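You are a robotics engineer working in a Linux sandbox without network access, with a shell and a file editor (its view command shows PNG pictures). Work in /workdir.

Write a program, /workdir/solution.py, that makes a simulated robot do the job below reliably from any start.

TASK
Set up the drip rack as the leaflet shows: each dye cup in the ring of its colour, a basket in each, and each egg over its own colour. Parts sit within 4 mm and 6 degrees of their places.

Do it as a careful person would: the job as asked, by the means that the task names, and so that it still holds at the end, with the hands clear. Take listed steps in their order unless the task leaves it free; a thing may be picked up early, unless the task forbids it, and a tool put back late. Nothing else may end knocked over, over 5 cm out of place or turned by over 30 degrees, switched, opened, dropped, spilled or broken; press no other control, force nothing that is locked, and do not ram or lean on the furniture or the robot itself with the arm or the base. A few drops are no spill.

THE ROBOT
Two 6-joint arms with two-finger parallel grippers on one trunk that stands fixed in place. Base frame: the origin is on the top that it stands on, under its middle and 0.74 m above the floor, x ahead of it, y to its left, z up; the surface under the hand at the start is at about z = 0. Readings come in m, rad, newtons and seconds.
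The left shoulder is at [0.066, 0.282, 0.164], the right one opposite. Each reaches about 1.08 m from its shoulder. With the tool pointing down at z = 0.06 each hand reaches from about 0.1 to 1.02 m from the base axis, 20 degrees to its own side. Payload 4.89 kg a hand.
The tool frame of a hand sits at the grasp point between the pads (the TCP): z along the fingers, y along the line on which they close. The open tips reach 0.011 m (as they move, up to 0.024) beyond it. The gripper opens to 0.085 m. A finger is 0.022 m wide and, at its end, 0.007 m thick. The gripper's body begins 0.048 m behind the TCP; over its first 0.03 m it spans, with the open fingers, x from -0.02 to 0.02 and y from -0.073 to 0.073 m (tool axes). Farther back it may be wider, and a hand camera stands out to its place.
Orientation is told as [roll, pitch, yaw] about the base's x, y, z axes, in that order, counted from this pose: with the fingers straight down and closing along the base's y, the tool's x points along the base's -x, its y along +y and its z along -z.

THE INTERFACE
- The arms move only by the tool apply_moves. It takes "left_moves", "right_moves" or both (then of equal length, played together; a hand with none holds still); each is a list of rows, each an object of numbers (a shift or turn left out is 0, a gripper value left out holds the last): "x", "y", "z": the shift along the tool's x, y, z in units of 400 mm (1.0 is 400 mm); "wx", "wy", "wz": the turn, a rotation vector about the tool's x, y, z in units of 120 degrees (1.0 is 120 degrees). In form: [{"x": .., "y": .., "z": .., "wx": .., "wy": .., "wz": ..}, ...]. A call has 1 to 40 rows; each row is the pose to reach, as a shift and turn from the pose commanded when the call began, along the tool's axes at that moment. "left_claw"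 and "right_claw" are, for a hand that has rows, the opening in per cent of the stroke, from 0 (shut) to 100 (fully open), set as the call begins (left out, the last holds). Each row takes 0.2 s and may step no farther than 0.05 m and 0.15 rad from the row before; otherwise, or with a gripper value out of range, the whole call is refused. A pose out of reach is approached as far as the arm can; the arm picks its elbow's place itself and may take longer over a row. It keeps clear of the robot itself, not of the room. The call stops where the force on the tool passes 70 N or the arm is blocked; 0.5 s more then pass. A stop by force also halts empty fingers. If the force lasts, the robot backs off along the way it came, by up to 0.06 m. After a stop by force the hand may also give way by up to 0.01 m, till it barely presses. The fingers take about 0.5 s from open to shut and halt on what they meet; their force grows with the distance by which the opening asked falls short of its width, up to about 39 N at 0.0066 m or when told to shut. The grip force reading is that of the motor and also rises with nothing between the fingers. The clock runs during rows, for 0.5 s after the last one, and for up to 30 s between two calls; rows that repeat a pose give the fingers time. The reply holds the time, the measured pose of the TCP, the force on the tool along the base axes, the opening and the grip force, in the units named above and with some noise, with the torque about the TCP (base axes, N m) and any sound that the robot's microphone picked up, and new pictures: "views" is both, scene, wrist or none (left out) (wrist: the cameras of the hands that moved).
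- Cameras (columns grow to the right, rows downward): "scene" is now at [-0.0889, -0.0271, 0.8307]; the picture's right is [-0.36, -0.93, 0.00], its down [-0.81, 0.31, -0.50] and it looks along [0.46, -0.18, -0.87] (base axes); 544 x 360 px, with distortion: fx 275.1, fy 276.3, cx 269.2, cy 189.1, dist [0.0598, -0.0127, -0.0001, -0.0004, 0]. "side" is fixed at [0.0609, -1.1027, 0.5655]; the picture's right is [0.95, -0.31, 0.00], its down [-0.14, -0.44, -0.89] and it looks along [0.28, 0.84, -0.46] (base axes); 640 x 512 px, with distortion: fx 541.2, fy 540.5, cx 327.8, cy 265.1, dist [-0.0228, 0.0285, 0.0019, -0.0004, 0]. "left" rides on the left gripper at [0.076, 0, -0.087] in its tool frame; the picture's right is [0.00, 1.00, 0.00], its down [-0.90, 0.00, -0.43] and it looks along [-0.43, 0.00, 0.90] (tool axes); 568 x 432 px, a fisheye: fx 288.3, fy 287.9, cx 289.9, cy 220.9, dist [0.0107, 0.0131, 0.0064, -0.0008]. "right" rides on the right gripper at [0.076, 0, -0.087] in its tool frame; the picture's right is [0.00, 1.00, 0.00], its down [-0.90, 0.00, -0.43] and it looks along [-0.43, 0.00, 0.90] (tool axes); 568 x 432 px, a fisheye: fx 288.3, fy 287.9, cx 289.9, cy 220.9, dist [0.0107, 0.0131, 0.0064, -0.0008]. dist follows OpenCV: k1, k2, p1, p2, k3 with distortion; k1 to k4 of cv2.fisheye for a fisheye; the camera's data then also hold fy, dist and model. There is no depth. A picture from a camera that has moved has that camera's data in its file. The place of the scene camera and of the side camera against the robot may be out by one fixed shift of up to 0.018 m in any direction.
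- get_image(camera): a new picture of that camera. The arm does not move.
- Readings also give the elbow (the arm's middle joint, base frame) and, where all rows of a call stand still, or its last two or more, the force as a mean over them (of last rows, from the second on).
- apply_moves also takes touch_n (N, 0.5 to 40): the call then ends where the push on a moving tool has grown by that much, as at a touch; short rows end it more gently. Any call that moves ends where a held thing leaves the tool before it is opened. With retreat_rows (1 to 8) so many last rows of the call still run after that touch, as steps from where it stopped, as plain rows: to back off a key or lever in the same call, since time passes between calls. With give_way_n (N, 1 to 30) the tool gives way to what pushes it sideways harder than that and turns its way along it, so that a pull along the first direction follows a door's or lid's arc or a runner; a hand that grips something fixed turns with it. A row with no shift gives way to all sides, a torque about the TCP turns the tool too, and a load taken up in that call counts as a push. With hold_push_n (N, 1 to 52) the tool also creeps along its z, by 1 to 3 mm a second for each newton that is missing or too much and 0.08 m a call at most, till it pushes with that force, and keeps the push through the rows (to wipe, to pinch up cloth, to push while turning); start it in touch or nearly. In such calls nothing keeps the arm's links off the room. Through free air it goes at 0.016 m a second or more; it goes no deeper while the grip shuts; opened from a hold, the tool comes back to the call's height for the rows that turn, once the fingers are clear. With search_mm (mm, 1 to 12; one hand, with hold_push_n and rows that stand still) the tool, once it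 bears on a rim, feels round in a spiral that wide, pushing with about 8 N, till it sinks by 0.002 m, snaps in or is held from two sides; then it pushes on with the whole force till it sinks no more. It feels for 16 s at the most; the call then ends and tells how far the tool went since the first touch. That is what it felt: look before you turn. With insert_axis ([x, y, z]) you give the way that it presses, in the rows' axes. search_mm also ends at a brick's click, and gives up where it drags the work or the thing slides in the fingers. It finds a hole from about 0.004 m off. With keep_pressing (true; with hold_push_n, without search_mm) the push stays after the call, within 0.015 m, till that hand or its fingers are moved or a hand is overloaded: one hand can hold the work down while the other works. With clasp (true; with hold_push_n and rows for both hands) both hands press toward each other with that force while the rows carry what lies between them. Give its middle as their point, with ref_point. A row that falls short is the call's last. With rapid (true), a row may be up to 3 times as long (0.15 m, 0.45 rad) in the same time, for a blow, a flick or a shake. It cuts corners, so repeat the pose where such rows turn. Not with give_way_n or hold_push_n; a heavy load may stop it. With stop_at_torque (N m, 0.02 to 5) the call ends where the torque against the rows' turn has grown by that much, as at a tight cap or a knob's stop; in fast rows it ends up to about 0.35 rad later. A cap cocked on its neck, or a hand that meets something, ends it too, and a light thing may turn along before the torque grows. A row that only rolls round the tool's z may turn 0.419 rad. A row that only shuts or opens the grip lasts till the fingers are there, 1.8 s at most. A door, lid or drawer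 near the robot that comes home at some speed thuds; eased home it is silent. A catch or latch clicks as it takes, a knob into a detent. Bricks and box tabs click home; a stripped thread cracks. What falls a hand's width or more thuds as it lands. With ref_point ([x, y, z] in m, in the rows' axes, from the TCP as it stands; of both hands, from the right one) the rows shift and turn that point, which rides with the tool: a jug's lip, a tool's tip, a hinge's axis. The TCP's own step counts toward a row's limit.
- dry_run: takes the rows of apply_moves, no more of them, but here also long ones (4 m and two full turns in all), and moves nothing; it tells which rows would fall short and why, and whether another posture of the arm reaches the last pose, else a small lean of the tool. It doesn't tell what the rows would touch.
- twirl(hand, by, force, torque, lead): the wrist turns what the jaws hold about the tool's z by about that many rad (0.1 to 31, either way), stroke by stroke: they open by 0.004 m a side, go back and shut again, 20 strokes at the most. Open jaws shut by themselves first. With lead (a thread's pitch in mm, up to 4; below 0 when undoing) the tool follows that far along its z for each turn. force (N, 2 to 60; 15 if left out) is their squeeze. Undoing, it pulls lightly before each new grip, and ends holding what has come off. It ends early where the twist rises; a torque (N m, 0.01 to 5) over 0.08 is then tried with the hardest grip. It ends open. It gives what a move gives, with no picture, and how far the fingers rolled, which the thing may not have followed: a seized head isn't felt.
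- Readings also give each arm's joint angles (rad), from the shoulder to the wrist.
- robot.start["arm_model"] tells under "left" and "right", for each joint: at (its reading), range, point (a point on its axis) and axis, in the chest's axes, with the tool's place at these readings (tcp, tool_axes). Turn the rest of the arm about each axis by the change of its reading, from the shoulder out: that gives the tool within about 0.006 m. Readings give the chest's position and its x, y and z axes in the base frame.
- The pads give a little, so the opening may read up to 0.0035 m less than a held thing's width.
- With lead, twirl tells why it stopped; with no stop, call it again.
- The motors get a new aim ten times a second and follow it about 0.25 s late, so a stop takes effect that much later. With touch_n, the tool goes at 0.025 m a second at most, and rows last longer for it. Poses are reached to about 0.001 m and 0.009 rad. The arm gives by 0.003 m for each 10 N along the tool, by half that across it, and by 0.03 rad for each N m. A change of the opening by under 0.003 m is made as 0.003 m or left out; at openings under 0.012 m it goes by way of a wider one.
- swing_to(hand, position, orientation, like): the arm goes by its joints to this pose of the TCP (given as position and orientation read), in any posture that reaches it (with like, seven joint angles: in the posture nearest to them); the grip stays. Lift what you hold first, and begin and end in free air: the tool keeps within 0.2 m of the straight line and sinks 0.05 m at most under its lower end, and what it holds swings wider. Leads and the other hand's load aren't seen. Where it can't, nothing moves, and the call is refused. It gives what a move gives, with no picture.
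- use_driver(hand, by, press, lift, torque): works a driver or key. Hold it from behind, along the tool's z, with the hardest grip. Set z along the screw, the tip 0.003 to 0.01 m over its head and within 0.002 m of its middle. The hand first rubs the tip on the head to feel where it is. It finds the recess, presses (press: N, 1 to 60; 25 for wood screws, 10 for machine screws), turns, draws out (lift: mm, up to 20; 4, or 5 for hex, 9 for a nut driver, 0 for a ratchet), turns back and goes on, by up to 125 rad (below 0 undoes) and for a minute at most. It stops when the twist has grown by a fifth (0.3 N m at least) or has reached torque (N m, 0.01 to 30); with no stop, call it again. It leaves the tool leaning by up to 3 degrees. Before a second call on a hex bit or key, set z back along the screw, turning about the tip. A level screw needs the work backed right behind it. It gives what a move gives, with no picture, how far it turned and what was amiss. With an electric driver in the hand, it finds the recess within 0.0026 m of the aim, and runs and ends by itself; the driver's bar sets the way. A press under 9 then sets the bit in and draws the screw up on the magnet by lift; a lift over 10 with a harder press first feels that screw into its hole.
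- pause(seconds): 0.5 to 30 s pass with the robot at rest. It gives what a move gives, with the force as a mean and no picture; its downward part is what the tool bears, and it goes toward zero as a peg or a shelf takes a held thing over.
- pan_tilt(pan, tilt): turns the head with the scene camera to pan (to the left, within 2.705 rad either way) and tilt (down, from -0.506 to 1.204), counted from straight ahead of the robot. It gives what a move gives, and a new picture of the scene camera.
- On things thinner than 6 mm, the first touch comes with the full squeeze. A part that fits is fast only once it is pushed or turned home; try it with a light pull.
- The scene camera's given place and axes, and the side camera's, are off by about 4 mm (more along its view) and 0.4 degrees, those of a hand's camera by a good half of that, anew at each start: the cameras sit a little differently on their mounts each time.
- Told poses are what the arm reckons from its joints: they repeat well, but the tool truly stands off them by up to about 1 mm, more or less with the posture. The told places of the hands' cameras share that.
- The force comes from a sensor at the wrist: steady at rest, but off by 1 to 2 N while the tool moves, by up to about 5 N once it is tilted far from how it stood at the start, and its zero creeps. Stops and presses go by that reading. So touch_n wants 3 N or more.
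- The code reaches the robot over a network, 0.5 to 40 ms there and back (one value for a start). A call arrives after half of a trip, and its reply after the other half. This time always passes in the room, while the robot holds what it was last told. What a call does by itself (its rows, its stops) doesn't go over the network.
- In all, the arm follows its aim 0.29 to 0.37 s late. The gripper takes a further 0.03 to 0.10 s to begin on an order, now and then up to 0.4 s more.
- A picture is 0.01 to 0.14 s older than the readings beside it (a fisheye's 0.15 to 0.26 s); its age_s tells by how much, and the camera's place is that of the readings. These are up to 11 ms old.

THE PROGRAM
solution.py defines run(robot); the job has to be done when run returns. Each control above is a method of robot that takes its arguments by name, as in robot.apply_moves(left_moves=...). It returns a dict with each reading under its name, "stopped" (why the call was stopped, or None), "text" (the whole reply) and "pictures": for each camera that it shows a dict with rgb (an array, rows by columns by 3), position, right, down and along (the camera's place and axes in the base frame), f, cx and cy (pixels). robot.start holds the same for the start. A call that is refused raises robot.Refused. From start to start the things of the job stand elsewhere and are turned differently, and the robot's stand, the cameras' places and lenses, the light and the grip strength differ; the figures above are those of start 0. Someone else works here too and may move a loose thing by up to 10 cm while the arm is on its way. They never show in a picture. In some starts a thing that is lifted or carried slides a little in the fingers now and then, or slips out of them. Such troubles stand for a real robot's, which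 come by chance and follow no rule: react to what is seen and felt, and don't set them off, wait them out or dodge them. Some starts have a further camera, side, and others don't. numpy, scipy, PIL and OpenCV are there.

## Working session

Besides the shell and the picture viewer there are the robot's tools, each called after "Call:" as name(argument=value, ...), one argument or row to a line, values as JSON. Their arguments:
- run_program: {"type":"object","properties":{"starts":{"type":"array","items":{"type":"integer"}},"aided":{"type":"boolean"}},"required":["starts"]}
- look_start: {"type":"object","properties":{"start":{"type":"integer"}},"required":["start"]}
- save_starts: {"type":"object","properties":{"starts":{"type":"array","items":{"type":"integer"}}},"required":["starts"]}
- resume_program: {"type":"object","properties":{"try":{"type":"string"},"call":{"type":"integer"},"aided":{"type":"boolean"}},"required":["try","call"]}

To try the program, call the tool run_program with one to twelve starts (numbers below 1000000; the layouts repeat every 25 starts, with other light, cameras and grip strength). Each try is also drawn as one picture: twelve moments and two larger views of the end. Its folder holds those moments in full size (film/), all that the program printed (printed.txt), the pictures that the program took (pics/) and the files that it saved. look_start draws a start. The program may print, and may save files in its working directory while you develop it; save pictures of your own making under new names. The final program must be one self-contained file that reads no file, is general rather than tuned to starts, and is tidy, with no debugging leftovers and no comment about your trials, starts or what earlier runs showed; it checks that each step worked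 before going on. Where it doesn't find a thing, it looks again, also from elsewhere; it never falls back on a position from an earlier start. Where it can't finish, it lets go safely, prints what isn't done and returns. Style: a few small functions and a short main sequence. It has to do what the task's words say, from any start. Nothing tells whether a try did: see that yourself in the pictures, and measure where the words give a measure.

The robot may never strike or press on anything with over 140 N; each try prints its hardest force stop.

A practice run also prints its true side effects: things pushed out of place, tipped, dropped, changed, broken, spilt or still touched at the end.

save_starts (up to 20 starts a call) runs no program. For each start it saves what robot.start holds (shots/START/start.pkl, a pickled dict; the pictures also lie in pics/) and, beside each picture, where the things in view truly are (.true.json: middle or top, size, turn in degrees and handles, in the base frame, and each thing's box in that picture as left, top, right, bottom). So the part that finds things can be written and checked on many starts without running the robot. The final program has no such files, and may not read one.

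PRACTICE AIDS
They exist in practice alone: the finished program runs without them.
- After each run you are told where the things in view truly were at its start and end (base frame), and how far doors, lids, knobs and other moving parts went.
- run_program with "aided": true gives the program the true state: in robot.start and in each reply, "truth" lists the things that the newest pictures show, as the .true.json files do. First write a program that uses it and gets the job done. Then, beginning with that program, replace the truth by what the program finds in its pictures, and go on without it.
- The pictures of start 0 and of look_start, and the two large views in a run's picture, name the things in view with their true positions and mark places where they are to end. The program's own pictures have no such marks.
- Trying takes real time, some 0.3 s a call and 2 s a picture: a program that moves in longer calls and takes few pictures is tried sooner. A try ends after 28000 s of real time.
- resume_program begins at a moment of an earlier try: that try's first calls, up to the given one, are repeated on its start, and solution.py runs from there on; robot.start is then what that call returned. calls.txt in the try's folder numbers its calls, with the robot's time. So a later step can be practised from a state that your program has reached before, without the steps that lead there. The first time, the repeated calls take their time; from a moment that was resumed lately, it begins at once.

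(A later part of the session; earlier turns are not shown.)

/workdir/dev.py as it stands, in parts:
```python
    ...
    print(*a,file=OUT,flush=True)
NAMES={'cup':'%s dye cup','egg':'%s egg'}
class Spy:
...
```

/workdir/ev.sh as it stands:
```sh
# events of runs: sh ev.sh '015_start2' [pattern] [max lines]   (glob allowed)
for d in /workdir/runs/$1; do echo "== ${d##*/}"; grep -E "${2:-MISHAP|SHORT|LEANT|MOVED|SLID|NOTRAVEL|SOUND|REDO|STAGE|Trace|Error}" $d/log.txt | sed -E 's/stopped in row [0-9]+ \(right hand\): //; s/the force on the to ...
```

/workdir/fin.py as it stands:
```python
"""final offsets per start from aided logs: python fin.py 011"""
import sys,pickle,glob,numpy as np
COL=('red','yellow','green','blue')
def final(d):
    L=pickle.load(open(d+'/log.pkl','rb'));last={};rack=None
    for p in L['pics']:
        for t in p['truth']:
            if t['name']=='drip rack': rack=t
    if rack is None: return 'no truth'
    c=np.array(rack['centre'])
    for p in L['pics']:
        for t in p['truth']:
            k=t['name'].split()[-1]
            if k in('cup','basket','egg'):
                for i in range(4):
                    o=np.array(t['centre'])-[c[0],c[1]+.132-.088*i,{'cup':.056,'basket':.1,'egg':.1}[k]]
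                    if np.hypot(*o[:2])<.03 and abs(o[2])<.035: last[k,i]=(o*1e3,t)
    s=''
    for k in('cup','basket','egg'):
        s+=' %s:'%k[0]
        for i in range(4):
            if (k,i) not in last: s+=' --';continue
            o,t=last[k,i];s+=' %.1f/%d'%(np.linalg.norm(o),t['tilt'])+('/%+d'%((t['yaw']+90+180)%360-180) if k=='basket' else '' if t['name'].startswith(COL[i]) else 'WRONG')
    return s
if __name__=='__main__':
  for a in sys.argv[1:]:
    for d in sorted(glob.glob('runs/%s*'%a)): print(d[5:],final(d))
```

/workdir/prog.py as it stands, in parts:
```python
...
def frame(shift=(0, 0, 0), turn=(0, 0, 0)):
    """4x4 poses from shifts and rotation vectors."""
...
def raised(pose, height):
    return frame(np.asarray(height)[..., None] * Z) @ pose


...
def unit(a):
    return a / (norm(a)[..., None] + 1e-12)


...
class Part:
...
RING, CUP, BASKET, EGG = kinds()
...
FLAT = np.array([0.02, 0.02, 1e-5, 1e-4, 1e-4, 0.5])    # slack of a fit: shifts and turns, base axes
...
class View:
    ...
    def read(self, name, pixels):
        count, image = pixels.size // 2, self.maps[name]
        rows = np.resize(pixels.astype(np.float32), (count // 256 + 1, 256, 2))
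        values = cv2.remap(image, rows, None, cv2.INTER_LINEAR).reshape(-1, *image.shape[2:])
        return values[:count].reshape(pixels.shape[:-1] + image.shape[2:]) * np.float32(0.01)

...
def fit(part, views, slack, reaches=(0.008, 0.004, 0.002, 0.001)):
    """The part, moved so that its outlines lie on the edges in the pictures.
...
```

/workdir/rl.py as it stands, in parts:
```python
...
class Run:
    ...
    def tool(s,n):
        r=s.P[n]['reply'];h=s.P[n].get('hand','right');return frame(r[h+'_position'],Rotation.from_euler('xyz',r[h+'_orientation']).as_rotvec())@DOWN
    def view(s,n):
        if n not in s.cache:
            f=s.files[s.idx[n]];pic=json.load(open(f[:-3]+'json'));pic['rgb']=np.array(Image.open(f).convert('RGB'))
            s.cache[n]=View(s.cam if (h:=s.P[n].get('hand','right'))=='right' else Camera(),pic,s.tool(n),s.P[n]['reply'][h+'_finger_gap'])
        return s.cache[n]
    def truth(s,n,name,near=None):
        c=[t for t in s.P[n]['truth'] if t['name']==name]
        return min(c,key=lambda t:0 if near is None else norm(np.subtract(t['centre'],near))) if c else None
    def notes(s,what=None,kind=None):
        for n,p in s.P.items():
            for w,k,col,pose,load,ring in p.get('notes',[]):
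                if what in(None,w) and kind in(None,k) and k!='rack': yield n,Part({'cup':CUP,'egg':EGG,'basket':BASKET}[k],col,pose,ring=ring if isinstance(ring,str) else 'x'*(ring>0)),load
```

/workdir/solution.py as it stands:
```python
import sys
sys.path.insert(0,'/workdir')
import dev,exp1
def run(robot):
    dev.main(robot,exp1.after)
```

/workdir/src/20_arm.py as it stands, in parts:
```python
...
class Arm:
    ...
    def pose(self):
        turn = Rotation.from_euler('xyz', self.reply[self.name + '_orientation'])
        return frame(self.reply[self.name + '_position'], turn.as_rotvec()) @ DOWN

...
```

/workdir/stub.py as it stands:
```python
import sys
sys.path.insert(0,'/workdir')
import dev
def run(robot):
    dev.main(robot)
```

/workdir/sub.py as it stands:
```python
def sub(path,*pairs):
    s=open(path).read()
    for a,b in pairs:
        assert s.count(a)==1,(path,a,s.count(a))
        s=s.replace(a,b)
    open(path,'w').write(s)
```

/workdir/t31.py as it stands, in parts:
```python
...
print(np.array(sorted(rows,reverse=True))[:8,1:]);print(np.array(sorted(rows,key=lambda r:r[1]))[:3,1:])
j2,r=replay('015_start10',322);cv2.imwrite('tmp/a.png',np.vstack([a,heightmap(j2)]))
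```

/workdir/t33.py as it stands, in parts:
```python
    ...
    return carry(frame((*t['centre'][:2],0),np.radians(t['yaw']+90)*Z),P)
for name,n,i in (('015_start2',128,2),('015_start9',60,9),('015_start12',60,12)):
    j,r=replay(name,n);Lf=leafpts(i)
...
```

Call:
run_program(
  starts=[2,10,16],
  aided=true,
)

```text
start 2: the program ran to its end; ended at 2730 s after 1273 calls; force stops 0; side effects: none; picture: runs/017_start2/film.png
truly, at the start (base frame, m): red dye cup middle [0.355, 0.219, 0.038], turned 108.0 degrees; drip basket middle [0.148, -0.284, 0.026], turned 11.0 degrees; red egg middle [0.3, -0.297, 0.021], turned 113.0 degrees; yellow dye cup middle [0.31, 0.117, 0.038], turned -84.0 degrees; drip basket middle [0.261, -0.419, 0.026], turned -100.0 degrees; yellow egg middle [0.145, 0.094, 0.021], turned 145.0 degrees; green dye cup middle [0.461, 0.172, 0.038], turned 34.0 degrees; drip basket middle [0.382, -0.407, 0.026], turned -82.0 degrees; green egg middle [0.169, -0.028, 0.021], turned 45.0 degrees; blue dye cup middle [0.638, 0.182, 0.038], turned -33.0 degrees; drip basket middle [0.584, -0.426, 0.026], turned -126.0 degrees; blue egg middle [0.185, -0.165, 0.021], turned -38.0 degrees; clear cover middle [0.412, 0.38, 0.054], turned -90.0 degrees; egg tray middle [0.435, 0.565, 0.021], turned -90.0 degrees; leaflet middle [0.595, -0.111, 0.133], turned -88.0 degrees; steel post middle [0.262, 0.345, 0.066], turned -90.0 degrees
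truly, at the end (base frame, m): red dye cup middle [0.418, 0.027, 0.056], turned 3.0 degrees; drip basket middle [0.418, -0.061, 0.1], turned -93.0 degrees; red egg middle [0.419, 0.027, 0.1], turned -177.0 degrees; yellow dye cup middle [0.417, -0.06, 0.056], turned -165.0 degrees; drip basket middle [0.418, -0.237, 0.1], turned -91.0 degrees; yellow egg middle [0.418, -0.061, 0.1], turned 24.0 degrees; green dye cup middle [0.417, -0.149, 0.056], turned 34.0 degrees; drip basket middle [0.417, -0.149, 0.1], turned -90.0 degrees; green egg middle [0.417, -0.149, 0.1], turned 94.0 degrees; blue dye cup middle [0.418, -0.237, 0.056], turned -94.0 degrees; drip basket middle [0.419, 0.027, 0.1], turned -88.0 degrees; blue egg middle [0.418, -0.237, 0.1], turned 159.0 degrees; drip rack middle [0.417, -0.105, 0.025], turned -90.0 degrees; egg holder middle [0.272, -0.105, 0.007], turned -90.0 degrees; leaflet middle [0.595, -0.111, 0.133], turned -88.0 degrees; steel post middle [0.262, 0.345, 0.066], turned -90.0 degrees

start 10: the program ran to its end; ended at 2544 s after 1204 calls; force stops 0; side effects: none; picture: runs/017_start10/film.png
truly, at the start (base frame, m): red dye cup middle [0.411, -0.214, 0.038], turned -103.0 degrees; drip basket middle [0.156, -0.655, 0.026], turned 120.0 degrees; red egg middle [0.297, -0.287, 0.021], turned -135.0 degrees; yellow dye cup middle [0.247, -0.148, 0.038], turned -147.0 degrees; drip basket middle [0.176, -0.811, 0.026], turned 69.0 degrees; yellow egg middle [0.184, -0.53, 0.021], turned 138.0 degrees; green dye cup middle [0.178, -0.282, 0.038], turned -161.0 degrees; drip basket middle [0.359, -0.773, 0.026], turned -112.0 degrees; green egg middle [0.304, -0.655, 0.035], turned -94.0 degrees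; blue dye cup middle [0.556, -0.228, 0.038], turned 1.0 degrees; drip basket middle [0.48, -0.822, 0.026], turned 140.0 degrees; blue egg middle [0.22, -0.417, 0.021], turned -50.0 degrees; clear cover middle [0.412, -0.02, 0.054], turned -90.0 degrees; drip rack middle [0.417, -0.505, 0.025], turned -90.0 degrees; steel post middle [0.262, -0.055, 0.066], turned -90.0 degrees; leaflet middle [0.589, -0.526, 0.133], turned -89.0 degrees
truly, at the end (base frame, m): red dye cup middle [0.417, -0.374, 0.056], turned 64.0 degrees; drip basket middle [0.418, -0.463, 0.1], turned -90.0 degrees; red egg middle [0.417, -0.375, 0.1], turned 147.0 degrees; yellow dye cup middle [0.418, -0.462, 0.056], turned 2.0 degrees; drip basket middle [0.418, -0.55, 0.1], turned -92.0 degrees; yellow egg middle [0.418, -0.463, 0.1], turned -5.0 degrees; green dye cup middle [0.418, -0.55, 0.056], turned -160.0 degrees; drip basket middle [0.417, -0.637, 0.1], turned -92.0 degrees; green egg middle [0.418, -0.55, 0.1], turned -20.0 degrees; blue dye cup middle [0.417, -0.638, 0.056], turned 16.0 degrees; drip basket middle [0.417, -0.375, 0.1], turned -87.0 degrees; blue egg middle [0.417, -0.637, 0.1], turned -106.0 degrees; drip rack middle [0.417, -0.505, 0.025], turned -90.0 degrees; egg holder middle [0.31, -0.553, 0.007], turned -93.0 degrees; leaflet middle [0.589, -0.526, 0.133], turned -89.0 degrees; steel post middle [0.262, -0.055, 0.066], turned -90.0 degrees

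start 16: the program ran to its end; ended at 2683 s after 1298 calls; force stops 0; side effects: none; picture: runs/017_start16/film.png
truly, at the start (base frame, m): red dye cup middle [0.645, 0.193, 0.038], turned -124.0 degrees; drip basket middle [0.127, -0.289, 0.026], turned -144.0 degrees; red egg middle [0.153, -0.107, 0.021], turned -149.0 degrees; yellow dye cup middle [0.107, 0.224, 0.038], turned -166.0 degrees; drip basket middle [0.259, -0.358, 0.026], turned -148.0 degrees; yellow egg middle [0.381, 0.156, 0.021], turned -168.0 degrees; green dye cup middle [0.298, 0.172, 0.038], turned -2.0 degrees; drip basket middle [0.405, -0.444, 0.026], turned -19.0 degrees; green egg middle [0.386, -0.345, 0.021], turned -38.0 degrees; blue dye cup middle [0.456, 0.241, 0.038], turned 164.0 degrees; drip basket middle [0.595, -0.439, 0.026], turned -166.0 degrees; blue egg middle [0.334, -0.02, 0.021], turned -91.0 degrees; leaflet middle [0.594, -0.118, 0.133], turned -89.0 degrees; drip rack middle [0.417, -0.105, 0.025], turned -90.0 degrees; clear cover middle [0.412, 0.38, 0.054], turned -90.0 degrees; egg holder middle [0.272, -0.105, 0.007], turned -90.0 degrees
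truly, at the end (base frame, m): red dye cup middle [0.416, 0.028, 0.056], turned -124.0 degrees; drip basket middle [0.415, -0.062, 0.1], turned -90.0 degrees; red egg middle [0.416, 0.027, 0.1], turned 78.0 degrees; yellow dye cup middle [0.416, -0.061, 0.056], turned 90.0 degrees; drip basket middle [0.416, 0.028, 0.1], turned -92.0 degrees; yellow egg middle [0.416, -0.062, 0.1], turned 85.0 degrees; green dye cup middle [0.416, -0.149, 0.056], turned 118.0 degrees; drip basket middle [0.416, -0.149, 0.1], turned -91.0 degrees; green egg middle [0.415, -0.15, 0.1], turned 4.0 degrees; blue dye cup middle [0.416, -0.236, 0.056], turned -48.0 degrees; drip basket middle [0.416, -0.236, 0.1], turned -90.0 degrees; blue egg middle [0.415, -0.236, 0.1], turned 101.0 degrees; drip rack middle [0.417, -0.105, 0.025], turned -90.0 degrees; egg holder middle [0.272, -0.105, 0.007], turned -90.0 degrees; leaflet middle [0.594, -0.118, 0.133], turned -89.0 degrees; steel post middle [0.262, 0.345, 0.066], turned -90.0 degrees
```

```bash
cd /workdir; cp stub.py solution.py; python fin.py 017; sh ev.sh '017_*' 'MISHAP|SHORT|LEANT|MOVED|SLID|NOTRAVEL|SOUND|STAGE|Trace|Error|END|basket.*REDO'; for s in 2 10 16; do echo == $s; grep -E "INDUCE|plan .* egg|seen .* egg" runs/017_start$s/log.txt | sed -E 's/.*plan INDUCE/\n I/; s/.*plan .*REDO cost ([0-9.]+) grip \(([0-9.]+), (-?[0-9]+).*/R(\1,\2,\3)/; s/.*plan .*STAGE.*/S/; s/.*plan .*/\n P/; s/.*seen.* tilt ([0-9.]+\/[0-9]+).*E([0-9.]+).*/\1/' | tr '\n' ' '; echo; done
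```

```text
017_start10  c: 1.0/0 1.4/0 1.4/0 1.0/0 b: 2.0/0/+3 2.2/0/+0 1.4/0/-2 0.0/0/-2 e: 2.0/2 2.2/5 1.4/6 0.0/3
017_start16  c: 1.4/0 1.0/0 1.0/0 1.4/0 b: 1.4/0/-2 2.2/0/+0 1.0/0/-1 1.4/0/+0 e: 1.0/3 1.4/3 2.2/5 2.2/3
017_start2  c: 1.0/0 1.0/0 0.0/0 1.0/0 b: 2.0/0/+2 1.0/0/-3 0.0/0/+0 1.0/0/-1 e: 2.0/2 1.0/3 0.0/4 1.0/4
== 017_start10
#183 t438 plan white basket at [ 0.421 -0.551 0.101] -> green REDO cost 2.6 grip (0.074, 0, 330) lean 7
 #250 load white basket m0.64 err [ 0.4 -1.3 1.5] tilt 0.4/0 dyaw 0.1 | held err [-0.1 2.2 -0.1] tilt 0.2/0 dyaw 0.1 gap 72.8 F4 SLID
#349 t797 plan blue egg at [ 0.221 -0.418 0.022] -> blue STAGE [ 0.55 -0.2 0.02] right cost 15.1 grip (0.055, -120, 0) lean 30
#394 t893 plan red egg at [ 0.297 -0.288 0.021] -> red STAGE [ 0.19 -0.75 0.02] right cost 9.2 grip (0.0425, -105, 0) lean 15
#467 t1044 plan yellow egg at [ 0.185 -0.531 0.022] -> yellow STAGE [ 0.19 -0.75 0.02] right cost 10.1 grip (0.0425, 120, 0) lean 30
END calls 1204 t 2544 rss 302 MB cpu 186 s
== 017_start16
 #102 MISHAP the blue cup has gone
 #173 load red cup m0.85 err [-2. 0.6 1.1] tilt 0.6/2 | held err [-0.7 0.5 9.9] tilt 0.3/2 gap 66.4 F20 SLID
#302 t640 plan white basket at [ 0.413 -0.06 0.097] -> yellow REDO cost 2.7 grip (0.074, 0, 120) lean 0
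#468 t995 plan red egg at [ 0.151 -0.107 0.021] -> red STAGE [0.16 0.12 0.02] right cost 8.3 grip (0.0425, -90, 0) lean 0
#515 t1092 plan blue egg at [ 0.332 -0.021 0.021] -> blue STAGE [0.16 0.12 0.02] right cost 35.5 grip (0.042, -90, 0) lean 15
END calls 1298 t 2683 rss 301 MB cpu 203 s
== 017_start2
 #47 MISHAP the yellow cup has gone
#161 t341 plan blue cup at [0.639 0.183 0.038] -> blue STAGE [0.25 0.12 0.04] left cost 6.0 grip (0.0675, 0, 0) lean 0
 #189 NOTRAVEL something is in the way [0.25 0.12 0.22]
 #189 MISHAP something is in the way
#276 t579 plan white basket at [0.419 0.026 0.097] -> red REDO cost 2.9 grip (0.074, 0, 75) lean 0
#358 t758 plan white basket at [ 0.42 -0.235 0.097] -> blue REDO cost 2.4 grip (0.074, 0, 210) lean 0
#386 t819 plan white basket at [ 0.419 -0.237 0.097] -> blue REDO cost 2.7 grip (0.074, 0, 60) lean 0
#496 t1059 plan green egg at [ 0.17 -0.028 0.021] -> green STAGE [0.16 0.12 0.02] right cost 8.6 grip (0.0425, -90, 0) lean 0
#542 t1158 plan red egg at [ 0.301 -0.297 0.022] -> red STAGE [0.16 0.12 0.02] right cost 9.4 grip (0.0425, -105, 0) lean 15
 #573 load red egg m0.84 err [1.6 0.8 1.8] tilt 6.6/7 | held err [-1.6 0.3 3.5] tilt 0.3/7 gap 41.6 F12 SLID
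#644 t1378 plan blue egg at [ 0.186 -0.165 0.021] -> blue STAGE [0.16 0.12 0.02] right cost 9.0 grip (0.0425, -105, 0) lean 15
END calls 1273 t 2730 rss 295 MB cpu 211 s
== 2
  P 6.4/6 R(5.0,0.042,0) 2.6/2 S   P 2.5/2 S   P 4.5/4 R(5.2,0.042,0) 5.9/6 R(5.3,0.042,0) 3.5/4 S   P 3.5/3 R(5.1,0.042,0) 6.7/7 R(5.1,0.042,0) 2.3/2   I 14.4/14 R(5.4,0.042,0) 1.3/1   I 13.6/14 R(5.2,0.042,0) 4.8/5 R(5.0,0.042,0) 3.4/3   I 13.3/14 R(5.0,0.042,0) 4.0/4 R(5.1,0.042,0) 2.7/3 R(5.5,0.042,0) 3.1/4   I 13.7/14 R(5.3,0.042,0) 4.0/4 R(5.1,0.042,0) 5.0/5 R(5.1,0.042,0) 3.1/3   I 15.4/16 R(5.4,0.042,0) 4.5/4 R(5.1,0.042,0) 3.8/4   I 13.1/13 R(5.2,0.042,0) 3.0/3 R(5.3,0.042,0) 2.3/2 
== 10
  P 3.4/3 R(5.1,0.042,0) 3.2/3 S   P 1.0/2 S   P 4.8/5 R(5.1,0.042,0) 2.3/3 S   P 3.3/3 R(4.9,0.042,0) 2.7/2   I 12.8/14 R(5.3,0.042,0) 5.2/5 R(5.1,0.042,0) 13.9/13 R(5.1,0.042,0) 3.7/4   I 10.9/12 R(5.0,0.042,0) 4.9/5 R(5.1,0.042,0) 2.5/3 R(5.1,0.042,0) 15.7/16 R(5.2,0.042,0) 5.3/4   I 17.1/17 R(4.9,0.042,0) 3.0/2 R(5.4,0.042,0) 3.0/4   I 12.2/12 R(4.9,0.042,0) 4.5/4 R(5.0,0.042,0) 2.4/2 R(5.2,0.042,0) 1.9/2   I 18.7/19 R(5.2,0.042,0) 6.2/6 R(5.1,0.042,0) 4.1/4   I 17.6/17 R(5.0,0.042,0) 7.2/7 R(5.0,0.042,0) 4.5/5 R(5.1,0.042,0) 1.4/2 R(5.2,0.042,0) 4.5/5 
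== 16
  P 4.0/4 R(5.2,0.042,0) 5.3/5 R(5.3,0.042,0) 4.4/4   P 6.4/6 R(5.2,0.042,0) 2.7/2 S   P 1.8/1 S   P 3.0/3   I 12.9/13 R(5.3,0.042,0) 2.8/3   I 11.1/12 R(5.1,0.042,0) 5.0/5 R(5.3,0.042,0) 4.8/5 R(5.1,0.042,0) 5.5/6 R(5.3,0.042,0) 5.2/5   I 19.3/20 R(5.3,0.042,0) 11.8/12 R(5.3,0.042,0) 4.7/5 R(5.3,0.042,0) 3.3/3 R(5.4,0.042,0) 3.7/4   I 16.1/16 R(5.3,0.042,0) 3.5/4 R(5.4,0.042,0) 5.1/5 R(5.2,0.042,0) 4.5/4 R(5.3,0.042,0) 6.5/6   I 16.7/18 R(5.1,0.042,0) 4.7/4 R(5.2,0.042,0) 2.7/2 R(5.3,0.042,0) 5.7/6 R(5.3,0.042,0) 4.0/4   I 17.2/16 R(5.2,0.042,0) 5.3/5 R(5.3,0.042,0) 3.8/3 R(5.4,0.042,0) 2.6/3 R(5.5,0.042,0) 2.8/3 
```

```bash
cd /workdir
python eggs.py 017 | sed -E 's/017_start//; s/ +/ /g; s/helderr.*\| drop/drop/' | awk '{print}' | head -75
```

```text
10 0.0425, 15 15 | seen 0.3 0.3 true 3 | seenerr 0.4 -0.9 -0.1 drop 8 | => 3.4/3
10 R 0.042, 0 0 | seen 0.9 0.8 true 1 | seenerr 1.9 0.1 0.9 drop 5 | => 3.2/3
10 0.0425, -60 30 | seen 0.4 0.7 true 1 | seenerr -0.1 -0.7 1.5 drop 10 | => 1.0/2
10 0.0425, -30 60 | seen 1.8 0.4 true 1 | seenerr 1.1 -1.6 1.4 drop 10 | => 4.8/5
10 R 0.042, 0 0 | seen 1.0 0.6 true 1 | seenerr 0.4 -0.8 0.8 drop 7 | => 2.3/3
10 0.0425, -30 60 | seen 0.6 1.8 true 1 | seenerr -0.0 -0.7 1.5 drop 10 | => 3.3/3
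10 R 0.042, 0 0 | seen 0.7 1.3 true 1 | seenerr 1.6 -1.5 2.0 drop 7 | => 2.7/2
10 R 0.042, 0 0 | seen 0.2 0.5 true 0 | seenerr 1.1 -0.1 1.2 drop 7 | => 5.2/5
10 R 0.042, 0 0 | seen 0.9 0.5 true 1 | seenerr 0.9 -0.5 1.0 drop 5 | => 13.9/13
10 R 0.042, 0 0 | seen 1.9 2.7 true 2 | seenerr 1.2 0.1 1.5 drop 7 | => 3.7/4
10 R 0.042, 0 0 | seen 0.3 0.4 true 0 | seenerr 1.9 -0.6 0.9 drop 7 | => 4.9/5
10 R 0.042, 0 0 | seen 0.1 0.1 true 0 | seenerr 1.4 -1.6 1.3 drop 7 | => 2.5/3
10 R 0.042, 0 0 | seen 2.7 2.3 true 1 | seenerr 1.2 -1.2 1.2 drop 8 | => 15.7/16
10 R 0.042, 0 0 | seen 0.2 0.2 true 0 | seenerr 0.4 -0.1 0.9 drop 8 | => 5.3/4
10 R 0.042, 0 0 | seen 1.0 1.4 true 1 | seenerr 0.5 -0.4 1.6 drop 7 | => 3.0/2
10 R 0.042, 0 0 | seen 1.7 1.2 true 2 | seenerr 1.4 -1.0 0.3 drop 8 | => 3.0/4
10 R 0.042, 0 0 | seen 0.6 1.3 true 2 | seenerr 0.7 -0.6 1.3 drop 7 | => 4.5/4
10 R 0.042, 0 0 | seen 0.5 0.8 true 1 | seenerr 0.8 -0.7 1.5 drop 7 | => 2.4/2
10 R 0.042, 0 0 | seen 0.5 1.5 true 2 | seenerr 0.5 -1.3 1.5 drop 8 | => 1.9/2
10 R 0.042, 0 0 | seen 2.3 1.9 true 2 | seenerr 0.6 -0.4 0.3 drop 10 | => 6.2/6
10 R 0.042, 0 0 | seen 2.6 0.4 true 1 | seenerr 1.1 -0.5 0.3 drop 7 | => 4.1/4
10 R 0.042, 0 0 | seen 2.1 1.1 true 2 | seenerr 1.1 -0.9 1.2 drop 7 | => 7.2/7
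10 R 0.042, 0 0 | seen 1.6 0.3 true 1 | seenerr 1.0 -0.7 0.3 drop 5 | => 4.5/5
10 R 0.042, 0 0 | seen 0.9 0.5 true 1 | seenerr 1.3 -1.3 0.6 drop 7 | => 1.4/2
10 R 0.042, 0 0 | seen 1.7 2.5 true 3 | seenerr 1.1 -1.2 0.5 drop 8 | => 4.5/5
16 0.0425, 60 30 | seen 0.9 2.4 true 4 | seenerr 1.6 0.1 -1.1 drop 8 | => 4.0/4
16 R 0.042, 0 0 | seen 0.4 0.2 true 1 | seenerr -0.5 0.2 0.9 drop 5 | => 5.3/5
16 R 0.042, 0 0 | seen 1.2 3.7 true 1 | seenerr -1.2 -1.0 0.4 drop 5 | => 4.4/4
16 0.0425, 60 30 | seen 0.6 0.4 true 3 | seenerr -0.9 0.7 0.5 drop 8 | => 6.4/6
16 R 0.042, 0 0 | seen 1.0 1.0 true 2 | seenerr -1.4 -0.0 0.9 drop 5 | => 2.7/2
16 0.0425, -45 45 | seen 0.6 0.9 true 1 | seenerr -1.3 0.2 0.3 drop 10 | => 1.8/1
16 0.0425, 45 45 | seen 1.0 0.7 true 2 | seenerr -1.0 0.4 0.4 drop 12 | => 3.0/3
16 R 0.042, 0 0 | seen 1.7 0.5 true 2 | seenerr -1.8 -1.0 0.0 drop 8 | => 2.8/3
16 R 0.042, 0 0 | seen 1.5 1.4 true 2 | seenerr -1.4 -0.3 0.2 drop 5 | => 5.0/5
16 R 0.042, 0 0 | seen 0.7 1.6 true 2 | seenerr -0.7 -0.5 0.1 drop 5 | => 4.8/5
16 R 0.042, 0 0 | seen 1.5 1.5 true 2 | seenerr -1.7 -0.1 0.3 drop 5 | => 5.5/6
16 R 0.042, 0 0 | seen 0.4 1.3 true 2 | seenerr -1.4 -0.8 -0.1 drop 5 | => 5.2/5
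16 R 0.042, 0 0 | seen 1.7 0.0 true 2 | seenerr -1.3 -0.0 1.0 drop 7 | => 11.8/12
16 R 0.042, 0 0 | seen 2.5 1.6 true 4 | seenerr 0.6 -1.3 2.0 drop 5 | => 4.7/5
16 R 0.042, 0 0 | seen 0.7 0.8 true 1 | seenerr -2.1 -0.2 0.9 drop 7 | => 3.3/3
16 R 0.042, 0 0 | seen 3.1 1.6 true 4 | seenerr -1.8 0.7 1.2 drop 8 | => 3.7/4
16 R 0.042, 0 0 | seen 1.4 0.7 true 2 | seenerr -2.0 0.4 0.3 drop 5 | => 3.5/4
16 R 0.042, 0 0 | seen 1.0 2.0 true 1 | seenerr -1.0 0.0 -0.1 drop 8 | => 5.1/5
16 R 0.042, 0 0 | seen 1.8 1.7 true 2 | seenerr -1.0 -0.1 -0.2 drop 5 | => 4.5/4
16 R 0.042, 0 0 | seen 1.0 2.3 true 2 | seenerr -1.0 0.3 -0.0 drop 5 | => 6.5/6
16 R 0.042, 0 0 | seen 0.7 2.4 true 1 | seenerr -1.8 -0.0 0.5 drop 5 | => 4.7/4
16 R 0.042, 0 0 | seen 0.2 0.5 true 2 | seenerr -1.4 -0.2 0.6 drop 5 | => 2.7/2
16 R 0.042, 0 0 | seen 1.1 0.7 true 2 | seenerr -1.9 0.4 0.7 drop 5 | => 5.7/6
16 R 0.042, 0 0 | seen 2.1 2.4 true 3 | seenerr -1.0 0.1 0.0 drop 5 | => 4.0/4
16 R 0.042, 0 0 | seen 1.2 2.9 true 1 | seenerr -1.0 0.1 0.2 drop 5 | => 5.3/5
16 R 0.042, 0 0 | seen 1.0 1.1 true 2 | seenerr -0.5 -0.7 -0.3 drop 5 | => 3.8/3
16 R 0.042, 0 0 | seen 1.1 0.7 true 1 | seenerr -1.3 -0.3 0.4 drop 8 | => 2.6/3
16 R 0.042, 0 0 | seen 1.7 0.2 true 3 | seenerr -0.7 -0.3 0.1 drop 8 | => 2.8/3
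2 0.0425, 45 45 | seen 0.7 3.7 true 2 | seenerr 2.4 0.7 0.1 drop 10 | => 6.4/6
2 R 0.042, 0 0 | seen 0.8 1.5 true 3 | seenerr 0.8 0.6 0.5 drop 7 | => 2.6/2
2 0.0425, 45 45 | seen 2.1 0.8 true 1 | seenerr 2.3 0.0 0.3 drop 10 | => 2.5/2
2 0.0425, 45 45 | seen 6.6 2.0 true 0 | seenerr 1.9 1.3 1.3 drop 12 | => 4.5/4
2 R 0.042, 0 0 | seen 1.6 0.7 true 2 | seenerr 0.0 0.0 0.4 drop 7 | => 5.9/6
2 R 0.042, 0 0 | seen 0.5 0.3 true 1 | seenerr 0.6 0.6 0.6 drop 7 | => 3.5/4
2 0.0425, 45 45 | seen 3.3 1.1 true 2 | seenerr 1.9 0.6 0.2 drop 10 | => 3.5/3
2 R 0.042, 0 0 | seen 0.1 2.3 true 2 | seenerr 2.5 1.2 -0.9 drop 7 | => 6.7/7
2 R 0.042, 0 0 | seen 1.6 1.2 true 2 | seenerr 1.0 0.8 -0.0 drop 7 | => 2.3/2
2 R 0.042, 0 0 | seen 0.5 0.3 true 1 | seenerr 0.7 0.0 0.7 drop 8 | => 1.3/1
2 R 0.042, 0 0 | seen 2.5 1.0 true 3 | seenerr 1.5 0.5 0.2 drop 7 | => 4.8/5
2 R 0.042, 0 0 | seen 0.2 0.6 true 2 | seenerr 0.8 0.8 0.3 drop 5 | => 3.4/3
2 R 0.042, 0 0 | seen 1.6 0.7 true 1 | seenerr 0.8 1.0 0.8 drop 5 | => 4.0/4
2 R 0.042, 0 0 | seen 2.7 1.6 true 2 | seenerr 0.8 1.0 0.4 drop 5 | => 2.7/3
2 R 0.042, 0 0 | seen 2.5 0.7 true 2 | seenerr 1.3 0.6 0.6 drop 7 | => 3.1/4
2 R 0.042, 0 0 | seen 0.3 2.6 true 1 | seenerr 0.3 0.9 0.5 drop 8 | => 4.0/4
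2 R 0.042, 0 0 | seen 0.6 0.5 true 2 | seenerr 1.9 0.5 0.4 drop 5 | => 5.0/5
2 R 0.042, 0 0 | seen 0.4 1.2 true 1 | seenerr 0.5 0.7 0.1 drop 5 | => 3.1/3
2 R 0.042, 0 0 | seen 2.1 1.2 true 3 | seenerr 0.9 0.7 -0.7 drop 8 | => 4.5/4
2 R 0.042, 0 0 | seen 0.5 1.0 true 2 | seenerr 0.2 1.1 -0.2 drop 5 | => 3.8/4
2 R 0.042, 0 0 | seen 1.5 0.6 true 1 | seenerr 1.2 1.5 -0.0 drop 8 | => 3.0/3
2 R 0.042, 0 0 | seen 1.7 0.8 true 2 | seenerr 0.5 0.6 0.6 drop 5 | => 2.3/2
```

```bash
cd /workdir && cat > t35.py <<'E'
from rl import *
import sys
np.set_printoptions(suppress=True,linewidth=150,precision=2)
rows=[]
for name in ('017_start2','017_start10','017_start16'):
    r=Run(name);L=open(r.dir+'/log.txt').read()
    import re
    ind=[int(m) for m in re.findall(r'#(\d+) t0 plan INDUCE',L)]
    bas={};prev={};grip=None;loads=[]
    for n,p,load in r.notes():
        w=[x[0] for x in r.P[n]['notes'] if x[3] is p.pose][0]
        if w=='seen' and p.kind is BASKET: bas[p.ring]=p.place
        if p.kind is not EGG: continue
        if w=='grip': grip=(n,p);loads=[]
        if w=='load': loads.append((n,p))
        if w=='seen':
            piv=p.place-.008*p.pose[:3,2];seat=(r.L['rack']@frame(r.L['slots'][p.ring]))[:3,3];goal=(seat+bas[p.ring])/2
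            before=prev.get(p.ring,bas[p.ring]);induced=any(0<grip[0]-k<8 for k in ind)
            if not induced:
                turn=(loads[0][1].pose[:3,2]-grip[1].pose[:3,2])[:2]*57.3 if grip[1].ring else np.full(2,np.nan)
                rows.append([int(name[9:]),bool(grip[1].ring),*(goal-before)[:2]*1e3,*(piv-before)[:2]*1e3,*p.pose[:2,2]*57.3,*turn,np.degrees(np.arctan2(*r.tool(loads[-1][0])[1::-1,1]))])
            prev[p.ring]=piv
rows=np.array(rows);np.save('tmp/eggrows.npy',rows)
for s in (2,10,16):
  for redo in (0,1):
    R=rows[(rows[:,0]==s)&(rows[:,1]==redo)]
    print(s,redo,len(R),'offset mean',R[:,2:4].mean(0),'sd',R[:,2:4].std(0),'basket moved',R[:,4:6].mean(0),R[:,4:6].std(0),'tilt',R[:,6:8].mean(0),R[:,6:8].std(0),'grip turn',R[:,8:10].mean(0),R[:,8:10].std(0))
R=rows[(rows[:,1]==1)&(np.hypot(rows[:,6],rows[:,7])<9)]
for k in (0,1):
    A=np.c_[R[:,2+k],R[:,0]==2,R[:,0]==10,R[:,0]==16];c=np.linalg.lstsq(A,R[:,6+k],rcond=None)[0];print(k,c,(A@c-R[:,6+k]).std())
print(rows[rows[:,0]==16][:,1:])
E
python t35.py
```

```text
Traceback (most recent call last):
  File "/workdir/t35.py", line 18, in <module>
    before=prev.get(p.ring,bas[p.ring]);induced=any(0<grip[0]-k<8 for k in ind)
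                                                ~~~^^^^^^^^^^^^^^^^^^^^^^^^^^^^
  File "/workdir/t35.py", line 18, in <genexpr>
    before=prev.get(p.ring,bas[p.ring]);induced=any(0<grip[0]-k<8 for k in ind)
                                                      ~~~~^^^
TypeError: 'NoneType' object is not subscriptable
```

```bash
cd /workdir && python - <<'E'
from sub import sub
sub('t35.py',("""    for n,p,load in r.notes():
        w=[x[0] for x in r.P[n]['notes'] if x[3] is p.pose][0]
""","""    for n,w,p in [(n,x[0],Part({'cup':CUP,'egg':EGG,'basket':BASKET}[x[1]],x[2],x[3],ring=x[5])) for n,P in r.P.items() for x in P.get('notes',[]) if x[1]!='rack']:
"""))
E
python t35.py
```

```text
2 0 4 offset mean [-0.52 -0.36] sd [0.28 0.21] basket moved [ 0.21 -0.33] [0.42 0.28] tilt [-3.6  1.2] [1.17 2.  ] grip turn [nan nan] [nan nan]
2 1 18 offset mean [-0.44 -0.11] sd [0.63 0.49] basket moved [ 0.03 -0.07] [0.54 0.6 ] tilt [-1.4   0.22] [2.73 2.39] grip turn [0.32 0.14] [1.19 0.93]
10 0 4 offset mean [-0.42  0.35] sd [0.27 0.29] basket moved [0.26 0.22] [0.37 0.37] tilt [0.36 1.39] [2.54 1.77] grip turn [nan nan] [nan nan]
10 1 21 offset mean [-0.06  0.89] sd [0.7  0.67] basket moved [-0.09 -0.12] [0.55 0.56] tilt [-1.03 -0.45] [5.06 2.93] grip turn [0.31 0.9 ] [0.93 0.89]
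16 0 4 offset mean [ 0.33 -0.14] sd [0.29 0.22] basket moved [ 0.39 -0.17] [0.71 0.2 ] tilt [-3.25  0.54] [2.13 1.4 ] grip turn [nan nan] [nan nan]
16 1 24 offset mean [ 0.24 -0.44] sd [0.56 0.51] basket moved [0.   0.08] [0.33 0.53] tilt [-1.55 -2.02] [3.07 2.91] grip turn [1.45 0.21] [0.78 0.84]
0 [-0.02 -1.42 -1.24 -1.82] 2.673650448468806
1 [ 0.55  0.28 -1.02 -1.39] 2.5653176156119315
[[   0.      0.33    0.16    1.57    0.01   -3.99   -0.04     nan     nan  -90.09]
 [   1.     -1.24    0.15   -0.57    1.16    0.01   -5.25    1.48   -0.15 -119.77]
 [   1.     -0.66   -1.01   -0.53    0.27   -1.28   -4.2     1.14   -0.21   75.03]
 [   0.      0.37   -0.1     0.32   -0.44   -6.37   -0.71     nan     nan  -45.46]
 [   1.      0.05    0.34   -0.04    0.34   -1.61   -2.18    1.53    0.02  119.78]
 [   0.     -0.1    -0.46   -0.27   -0.28   -1.77    0.       nan     nan  105.01]
 [   0.      0.71   -0.15   -0.06    0.04   -0.86    2.91     nan     nan -120.05]
 [   1.      0.61   -0.63   -0.09    0.07   -1.51    2.3     1.69   -0.74   74.57]
 [   1.     -0.14   -1.28   -0.04   -0.21   -2.49   -4.3     0.87    1.78   74.9 ]
 [   1.     -0.1    -1.08   -0.03    0.11   -3.24   -3.52    2.27    0.52   75.  ]
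 [   1.     -0.08   -1.19   -0.3    -0.22    0.65   -5.43    0.98    0.59   59.55]
 [   1.      0.23   -0.97   -0.15   -0.38   -3.63   -3.71    0.67    0.69   75.  ]
 [   1.      0.41    0.23    0.08    0.2     4.75  -10.69    1.55    1.39 -119.25]
 [   1.      1.21   -0.78    0.01   -0.25    3.2    -3.42    1.01    0.59 -135.61]
 [   1.      1.21   -0.53    0.73   -0.23   -2.29   -2.36    1.03   -0.31   59.52]
 [   1.      0.33    0.03   -0.3    -0.1     3.26    1.78    1.87    0.87  -46.27]
 [   1.      0.63    0.14   -0.03    0.02    2.55   -2.36    1.86   -0.74  -89.67]
 [   1.      0.39   -0.23    0.41    0.37   -5.05    0.79    2.43    1.67  119.26]
 [   1.     -0.02   -0.6    -0.15   -0.94   -2.84    3.51   -0.02   -0.9   120.1 ]
 [   1.      0.13    0.34    0.19    0.62   -5.92   -2.61    1.26   -0.3   120.3 ]
 [   1.      0.66    0.12    0.46    0.51   -4.69   -0.28    2.32   -0.31   59.58]
 [   1.      0.2    -0.39   -0.22    0.14   -2.65   -0.48    2.63    0.19  119.83]
 [   1.     -0.05   -0.27   -0.22    0.63   -5.64   -0.44    1.05   -0.06   60.03]
 [   1.      0.17   -0.9     0.25   -0.85   -4.04    0.11    0.54    0.91  120.21]
 [   1.     -0.08   -0.05   -0.07    1.01   -4.87   -2.13    0.88    0.27  120.18]
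 [   1.     -0.01   -1.06    0.03    0.13   -3.76   -0.08    1.92    0.23   60.01]
 [   1.      1.42   -0.2     0.8     0.39    1.52   -2.14    0.38   -1.95   44.  ]
 [   1.      0.58   -0.7    -0.14   -0.95    2.4    -1.38    3.41    0.92 -135.17]]
```

```bash
cd /workdir && cat > bask.py <<'E'
"""per basket/cup placement"""
import re,sys,glob
kind=sys.argv[1]
for a in sys.argv[2:]:
  for d in sorted(glob.glob('runs/%s*'%a)):
    try: L=open(d+'/log.txt').read()
    except: continue
    for blk in re.split(r'\n(?=#\d+ t\d+ plan)',L)[1:]:
        h=blk.split('\n')[0]
        if ' %s at'%kind not in h or 'STAGE' in h or 'inf' in h: continue
        f=lambda s:' '.join('%4.1f'%float(x) for x in s.split())
        grip=re.findall(r'grip \w+ \w+ m[\d.]+ err \[([^\]]*)\]',blk)
        loads=re.findall(r'load \w+ \w+ m([\d.]+) err \[([^\]]*)\] tilt ([\d.]+)/(\d+).*held err \[([^\]]*)\] tilt ([\d.]+)/',blk)
        seen=re.findall(r'seen \w+ \w+ m([\d.]+) err \[([^\]]*)\] tilt ([\d.]+)/(\d+).* E([\d.]+)',blk)
        aim=re.findall(r'aim ([\d.]+) drop (\d+)',blk)
        if not loads or not seen: continue
        g=re.search(r'grip \(.*, (-?\d+), (\d+)\)',h)
        print('%-7s %s %3s %3s|g %s|held %s t%s|seen m%s %s|d%s%s|E%s t%s err %s'%(d[5:].replace('_start','_'),'R' if 'REDO' in h else ' ',g[1],g[2],f(grip[0]),f(loads[-1][4]),loads[-1][3],loads[-1][0],f(loads[-1][1]),aim[-1][1] if aim else '?','S' if 'STOP' in blk else ' ',seen[0][4],seen[0][3],f(seen[0][1])))
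E
python bask.py basket 015 017
```

```text
015_1       0 315|g -0.7  0.6 -0.5|held  0.1 -0.1 -1.2 t0|seen m0.62 -1.0  1.3  0.7|d0 |E0.26 t0 err -0.8  0.5  0.9
015_1       0  45|g -1.3  1.1 -0.5|held  0.4  1.2  0.3 t1|seen m0.56 -1.7  1.2  1.6|d0 |E0.35 t0 err -0.4  0.5  0.8
015_1      15 330|g -0.7  0.5 -0.5|held -0.5  0.7  0.1 t0|seen m0.54  0.1  1.2 -1.0|d0 |E0.25 t0 err -0.9  1.0  0.9
015_1       0  45|g -2.1  0.7 -0.5|held  0.7  0.7  0.2 t1|seen m0.59 -1.5  0.7  1.2|d0 |E0.53 t0 err -0.9  0.8  1.1
015_10      0  45|g  1.8 -0.8 -0.5|held  0.8  0.9 -0.6 t0|seen m0.57  0.9 -0.3  1.0|d0 |E0.53 t0 err  1.3 -1.2  1.2
015_10      0  15|g  0.6 -1.7 -0.5|held -0.4 -0.1 -0.2 t1|seen m0.51  0.6 -0.4  2.5|d0 |E0.40 t0 err  1.3 -0.6  0.8
015_10      0  45|g  1.0 -1.9 -0.5|held  1.0  1.7 -0.5 t2|seen m0.55  0.5 -0.2  1.6|d2 |E0.51 t0 err  0.8 -0.7  0.9
015_10     15 120|g  0.7 -0.2 -0.5|held -0.6  1.2  0.2 t0|seen m0.57  1.0 -1.5  2.0|d0S|E1.34 t7 err  1.0 -0.7  0.9
015_10  R   0 330|g  1.0 -0.7  0.9|held  2.2 -1.2  1.4 t1|seen m0.62  1.4 -0.3  1.6|d0 |E0.31 t0 err  0.9 -0.8  0.9
015_12     15 150|g -1.4 -1.4 -0.5|held  0.1 -0.5 -0.2 t1|seen m0.67  0.1 -1.8  2.0|d0 |E0.35 t0 err -0.7 -1.0  1.2
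015_12     15 105|g -1.2 -1.4 -0.5|held -0.2 -0.8 -0.5 t0|seen m0.70 -1.0 -1.2  1.6|d0 |E0.34 t0 err -1.1 -2.2  1.1
015_12    -30  45|g -2.1 -3.8 -0.5|held  1.9  1.8 -0.5 t1|seen m0.42  2.2  2.3  0.3|d2 |E1.00 t0 err -0.3 -1.8  1.0
015_12  R   0  45|g -0.3 -1.8  1.0|held -0.6 -0.8  0.6 t0|seen m0.56 -1.1 -1.3  0.9|d0 |E0.31 t0 err -0.6 -1.5  1.2
015_12      0  75|g -1.8 -0.8 -0.5|held -0.4 -1.2 -0.9 t0|seen m0.59 -1.3 -1.5  1.1|d0 |E0.34 t0 err -0.4 -2.1  1.1
015_14    -15 120|g -1.6 -2.0 -0.5|held  0.0  1.2 -0.5 t1|seen m0.63 -0.4 -1.1  1.3|d0 |E0.47 t0 err -0.4 -0.3  1.1
015_14     15 255|g -0.7 -0.5 -0.5|held -0.2 -0.5  0.1 t0|seen m0.56 -0.8 -0.6  1.4|d0 |E0.33 t0 err -0.6 -0.4  1.1
015_14      0 315|g -0.3  0.5 -0.5|held  0.7 -0.3 -0.3 t0|seen m0.59 -0.2 -0.3  0.5|d0 |E0.30 t0 err -0.4 -0.3  0.9
015_14      0 135|g -1.9  0.2 -0.5|held -1.7  0.5 -0.3 t1|seen m0.66 -1.5 -0.9  2.0|d0 |E0.55 t0 err -0.4  0.2  0.9
015_14  R   0  90|g -0.4  0.2  0.9|held  0.6 -0.6  0.7 t0|seen m0.65 -0.8 -0.6  1.9|d0 |E0.34 t0 err -0.3 -0.0  0.8
015_9     -15  60|g -1.7 -1.3 -0.5|held  1.1  1.5 -0.7 t0|seen m0.45 -1.1 -0.8  0.4|d0S|E1.41 t7 err -0.2 -0.7  1.0
015_9   R   0  45|g -0.2 -0.7  1.0|held -1.3 -1.0  1.6 t3|seen m0.58 -1.8 -0.9  0.7|d0S|E0.22 t0 err -1.3 -0.8  0.7
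015_9     -30  30|g -3.0 -2.4 -0.5|held  2.1  1.6 -0.7 t0|seen m0.41  3.9  0.8 -0.4|d0 |E0.49 t0 err -1.4 -0.4  0.4
015_9     -30  75|g -0.9 -2.4 -0.5|held  1.0  2.8 -0.5 t0|seen m0.46 -1.1 -2.2  1.1|d0S|E0.34 t0 err -1.4 -0.7  0.6
015_9     -15  30|g -0.2 -1.5 -0.5|held  0.8  0.7 -0.3 t1|seen m0.43  0.2  1.2 -1.0|d0 |E0.46 t0 err -0.5 -0.2  1.2
017_10      0 165|g  2.0 -1.4 -0.5|held -1.5  0.2 -0.0 t0|seen m0.53  1.6 -1.7  1.2|d0 |E1.57 t7 err  1.0 -1.1  1.4
017_10  R   0 330|g  1.0 -1.1  1.4|held  1.3 -0.4  1.8 t1|seen m0.62  1.2 -0.0  1.5|d0S|E0.30 t0 err  1.2 -0.7  1.1
017_10      0 285|g  1.2 -2.1 -0.5|held  0.4 -1.1  0.6 t0|seen m0.62  0.8 -0.5  1.8|d0 |E0.35 t0 err  1.1 -1.1  1.0
017_10      0  90|g  1.8 -1.6 -0.5|held -0.1  2.2 -0.1 t0|seen m0.64  0.4 -1.3  1.5|d0 |E0.34 t0 err  0.8 -0.8  1.1
017_10     15  30|g  1.0 -0.6 -0.5|held  1.0  0.3  0.1 t1|seen m0.57  0.5 -0.6  2.8|d0 |E0.47 t0 err  1.6 -0.2  1.0
017_16      0 225|g -0.9 -0.0 -0.5|held -0.3 -0.4 -0.0 t1|seen m0.68 -1.2  0.3  0.6|d0 |E0.25 t0 err -1.4  0.1  0.8
017_16      0 285|g -1.9  0.5 -0.5|held -0.4 -1.2 -0.3 t1|seen m0.68 -2.0  0.1  0.7|d0 |E0.36 t0 err -1.2 -0.3  0.8
017_16     30  45|g -2.6  0.3 -0.5|held -0.9 -1.0 -0.1 t1|seen m0.65 -1.4 -0.6  1.5|d2 |E0.28 t0 err -1.6 -0.6  0.6
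017_16    -30 315|g -2.4 -2.5 -0.5|held  1.6 -2.7 -0.4 t2|seen m0.38  3.9 -2.6 -0.9|d2S|E1.00 t0 err -1.7 -0.5  0.7
017_16  R   0 120|g -1.7 -0.5  0.7|held -0.2  0.2 -0.2 t3|seen m0.65 -0.8 -0.1  1.9|d0 |E0.22 t0 err -1.4 -0.4  0.9
017_2       0  75|g  1.3  0.7 -0.5|held  0.3  2.7 -0.2 t0|seen m0.63  0.3  0.9  1.5|d0 |E0.67 t0 err  0.7  0.0  1.2
017_2   R   0  75|g  0.7  0.0  1.2|held -0.4  0.1  2.2 t1|seen m0.62  0.6  0.4  1.6|d0S|E0.54 t0 err  0.5  0.8  1.1
017_2       0 315|g  1.0  0.8 -0.5|held  0.3  0.0 -0.0 t1|seen m0.60  0.7  0.9  1.2|d0 |E0.38 t0 err  1.0  0.3  1.1
017_2     -30 225|g -1.9 -0.9 -0.5|held -0.8 -1.5  0.6 t0|seen m0.36 -2.9 -2.2 -0.9|d0 |E0.61 t0 err  1.1  0.1  1.1
017_2   R   0 210|g  1.1  0.1  1.1|held  0.6  0.9  1.2 t1|seen m0.65  1.1  1.2  1.6|d0S|E0.67 t0 err  0.8  0.3  1.1
017_2   R   0  60|g  0.8  0.3  1.1|held  0.8  0.6  0.9 t1|seen m0.56  1.3  0.4  1.5|d0S|E0.31 t0 err  0.8  0.6  1.1
017_2     -30 135|g  0.2 -1.7 -0.5|held -1.2  0.8 -0.8 t0|seen m0.49  1.8 -0.5  1.7|d2 |E0.41 t0 err  0.9  0.3  1.1
```

```bash
cd /workdir && cat > t36.py <<'E'
from rl import *
np.set_printoptions(suppress=True,linewidth=150,precision=2)
K={'cup':CUP,'egg':EGG,'basket':BASKET};NM={'cup':'%s dye cup','egg':'%s egg','basket':'drip basket%.0s'}
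res={k:[] for k in K};DZ=np.array([-1,0,.5,1,1.5,2,3])*1e-3
for name in ('015_start1','015_start9','015_start10','015_start12','015_start14','017_start2','017_start10','017_start16'):
    r=Run(name);N=[(n,x[0],Part(K[x[1]],x[2],x[3],ring=x[5])) for n,P in r.P.items() for x in P.get('notes',[]) if x[1]!='rack' and P.get('hand','right')=='right']
    def err(n,p):
        t=r.truth(n,NM[p.kind.name]%p.colour,p.place);return (p.place-t['centre'])[:2]*1e3 if t else np.full(2,np.nan)
    sysm=np.nanmean([err(n,p) for n,w,p in N if w=='seen' and p.kind is BASKET],0)
    for n,w,p in N:
        if w=='grip' and not p.ring:
            v=r.view(n);ray=unit(p.place-v.told[:3,3]);h=unit(ray[:2])
            es=[err(n,fit(replace(p,pose=raised(p.pose,dz)),[v],FLAT,(.004,.002,.001)))-sysm for dz in DZ]
            res[p.kind.name].append([np.degrees(np.arccos(-ray[2])),*[e@h for e in es],es[1]@[-h[1],h[0]]])
    r.cache={}
for k,R in res.items():
    R=np.array(R);print(k,len(R),'along mean',np.nanmean(R[:,1:-1],0),'rms',np.sqrt(np.nanmean(R[:,1:-1]**2,0)),'across rms',np.sqrt(np.nanmean(R[:,-1]**2)))
    for lo,hi in((0,20),(20,40),(40,60),(60,90)):
        S=R[(R[:,0]>=lo)&(R[:,0]<hi)]
        if len(S): print('   ',lo,len(S),np.nanmean(S[:,1:-1],0),np.nanstd(S[:,2]).round(2))
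E
python t36.py
```

```text
cup 34 along mean [ 0.74  0.21 -0.11 -0.44 -0.75 -1.02 -1.49] rms [0.95 0.52 0.48 0.65 0.92 1.21 1.73] across rms 0.47964643202801394
    0 5 [ 0.27  0.06 -0.05 -0.14 -0.18 -0.18 -0.23] 0.51
    20 27 [ 0.76  0.22 -0.11 -0.47 -0.81 -1.1  -1.6 ] 0.46
    40 2 [ 1.59  0.36 -0.3  -0.82 -1.36 -1.9  -3.05] 0.61
egg 43 along mean [ 1.01  0.35  0.03 -0.26 -0.52 -0.79 -1.33] rms [1.72 0.85 0.61 0.67 0.86 1.11 1.75] across rms 0.48103732080196765
    0 17 [ 0.25  0.12  0.03 -0.06 -0.15 -0.24 -0.38] 0.56
    20 13 [ 0.48  0.09 -0.15 -0.42 -0.7  -0.96 -1.34] 0.54
    40 5 [ 1.28  0.27 -0.31 -0.84 -1.32 -1.78 -2.62] 0.56
    60 8 [ 3.3   1.34  0.54 -0.06 -0.54 -1.07 -2.53] 0.83
basket 37 along mean [ 1.14  0.72  0.48  0.2  -0.05 -0.27 -0.69] rms [1.75 1.22 0.92 0.65 0.53 0.58 0.87] across rms 0.5560690584501482
    0 12 [ 0.06 -0.04 -0.07 -0.13 -0.2  -0.27 -0.44] 0.64
    20 19 [ 1.07  0.68  0.44  0.18 -0.08 -0.34 -0.77] 0.58
    40 6 [ 3.51  2.37  1.68  0.91  0.33 -0.07 -0.95] 0.39
```

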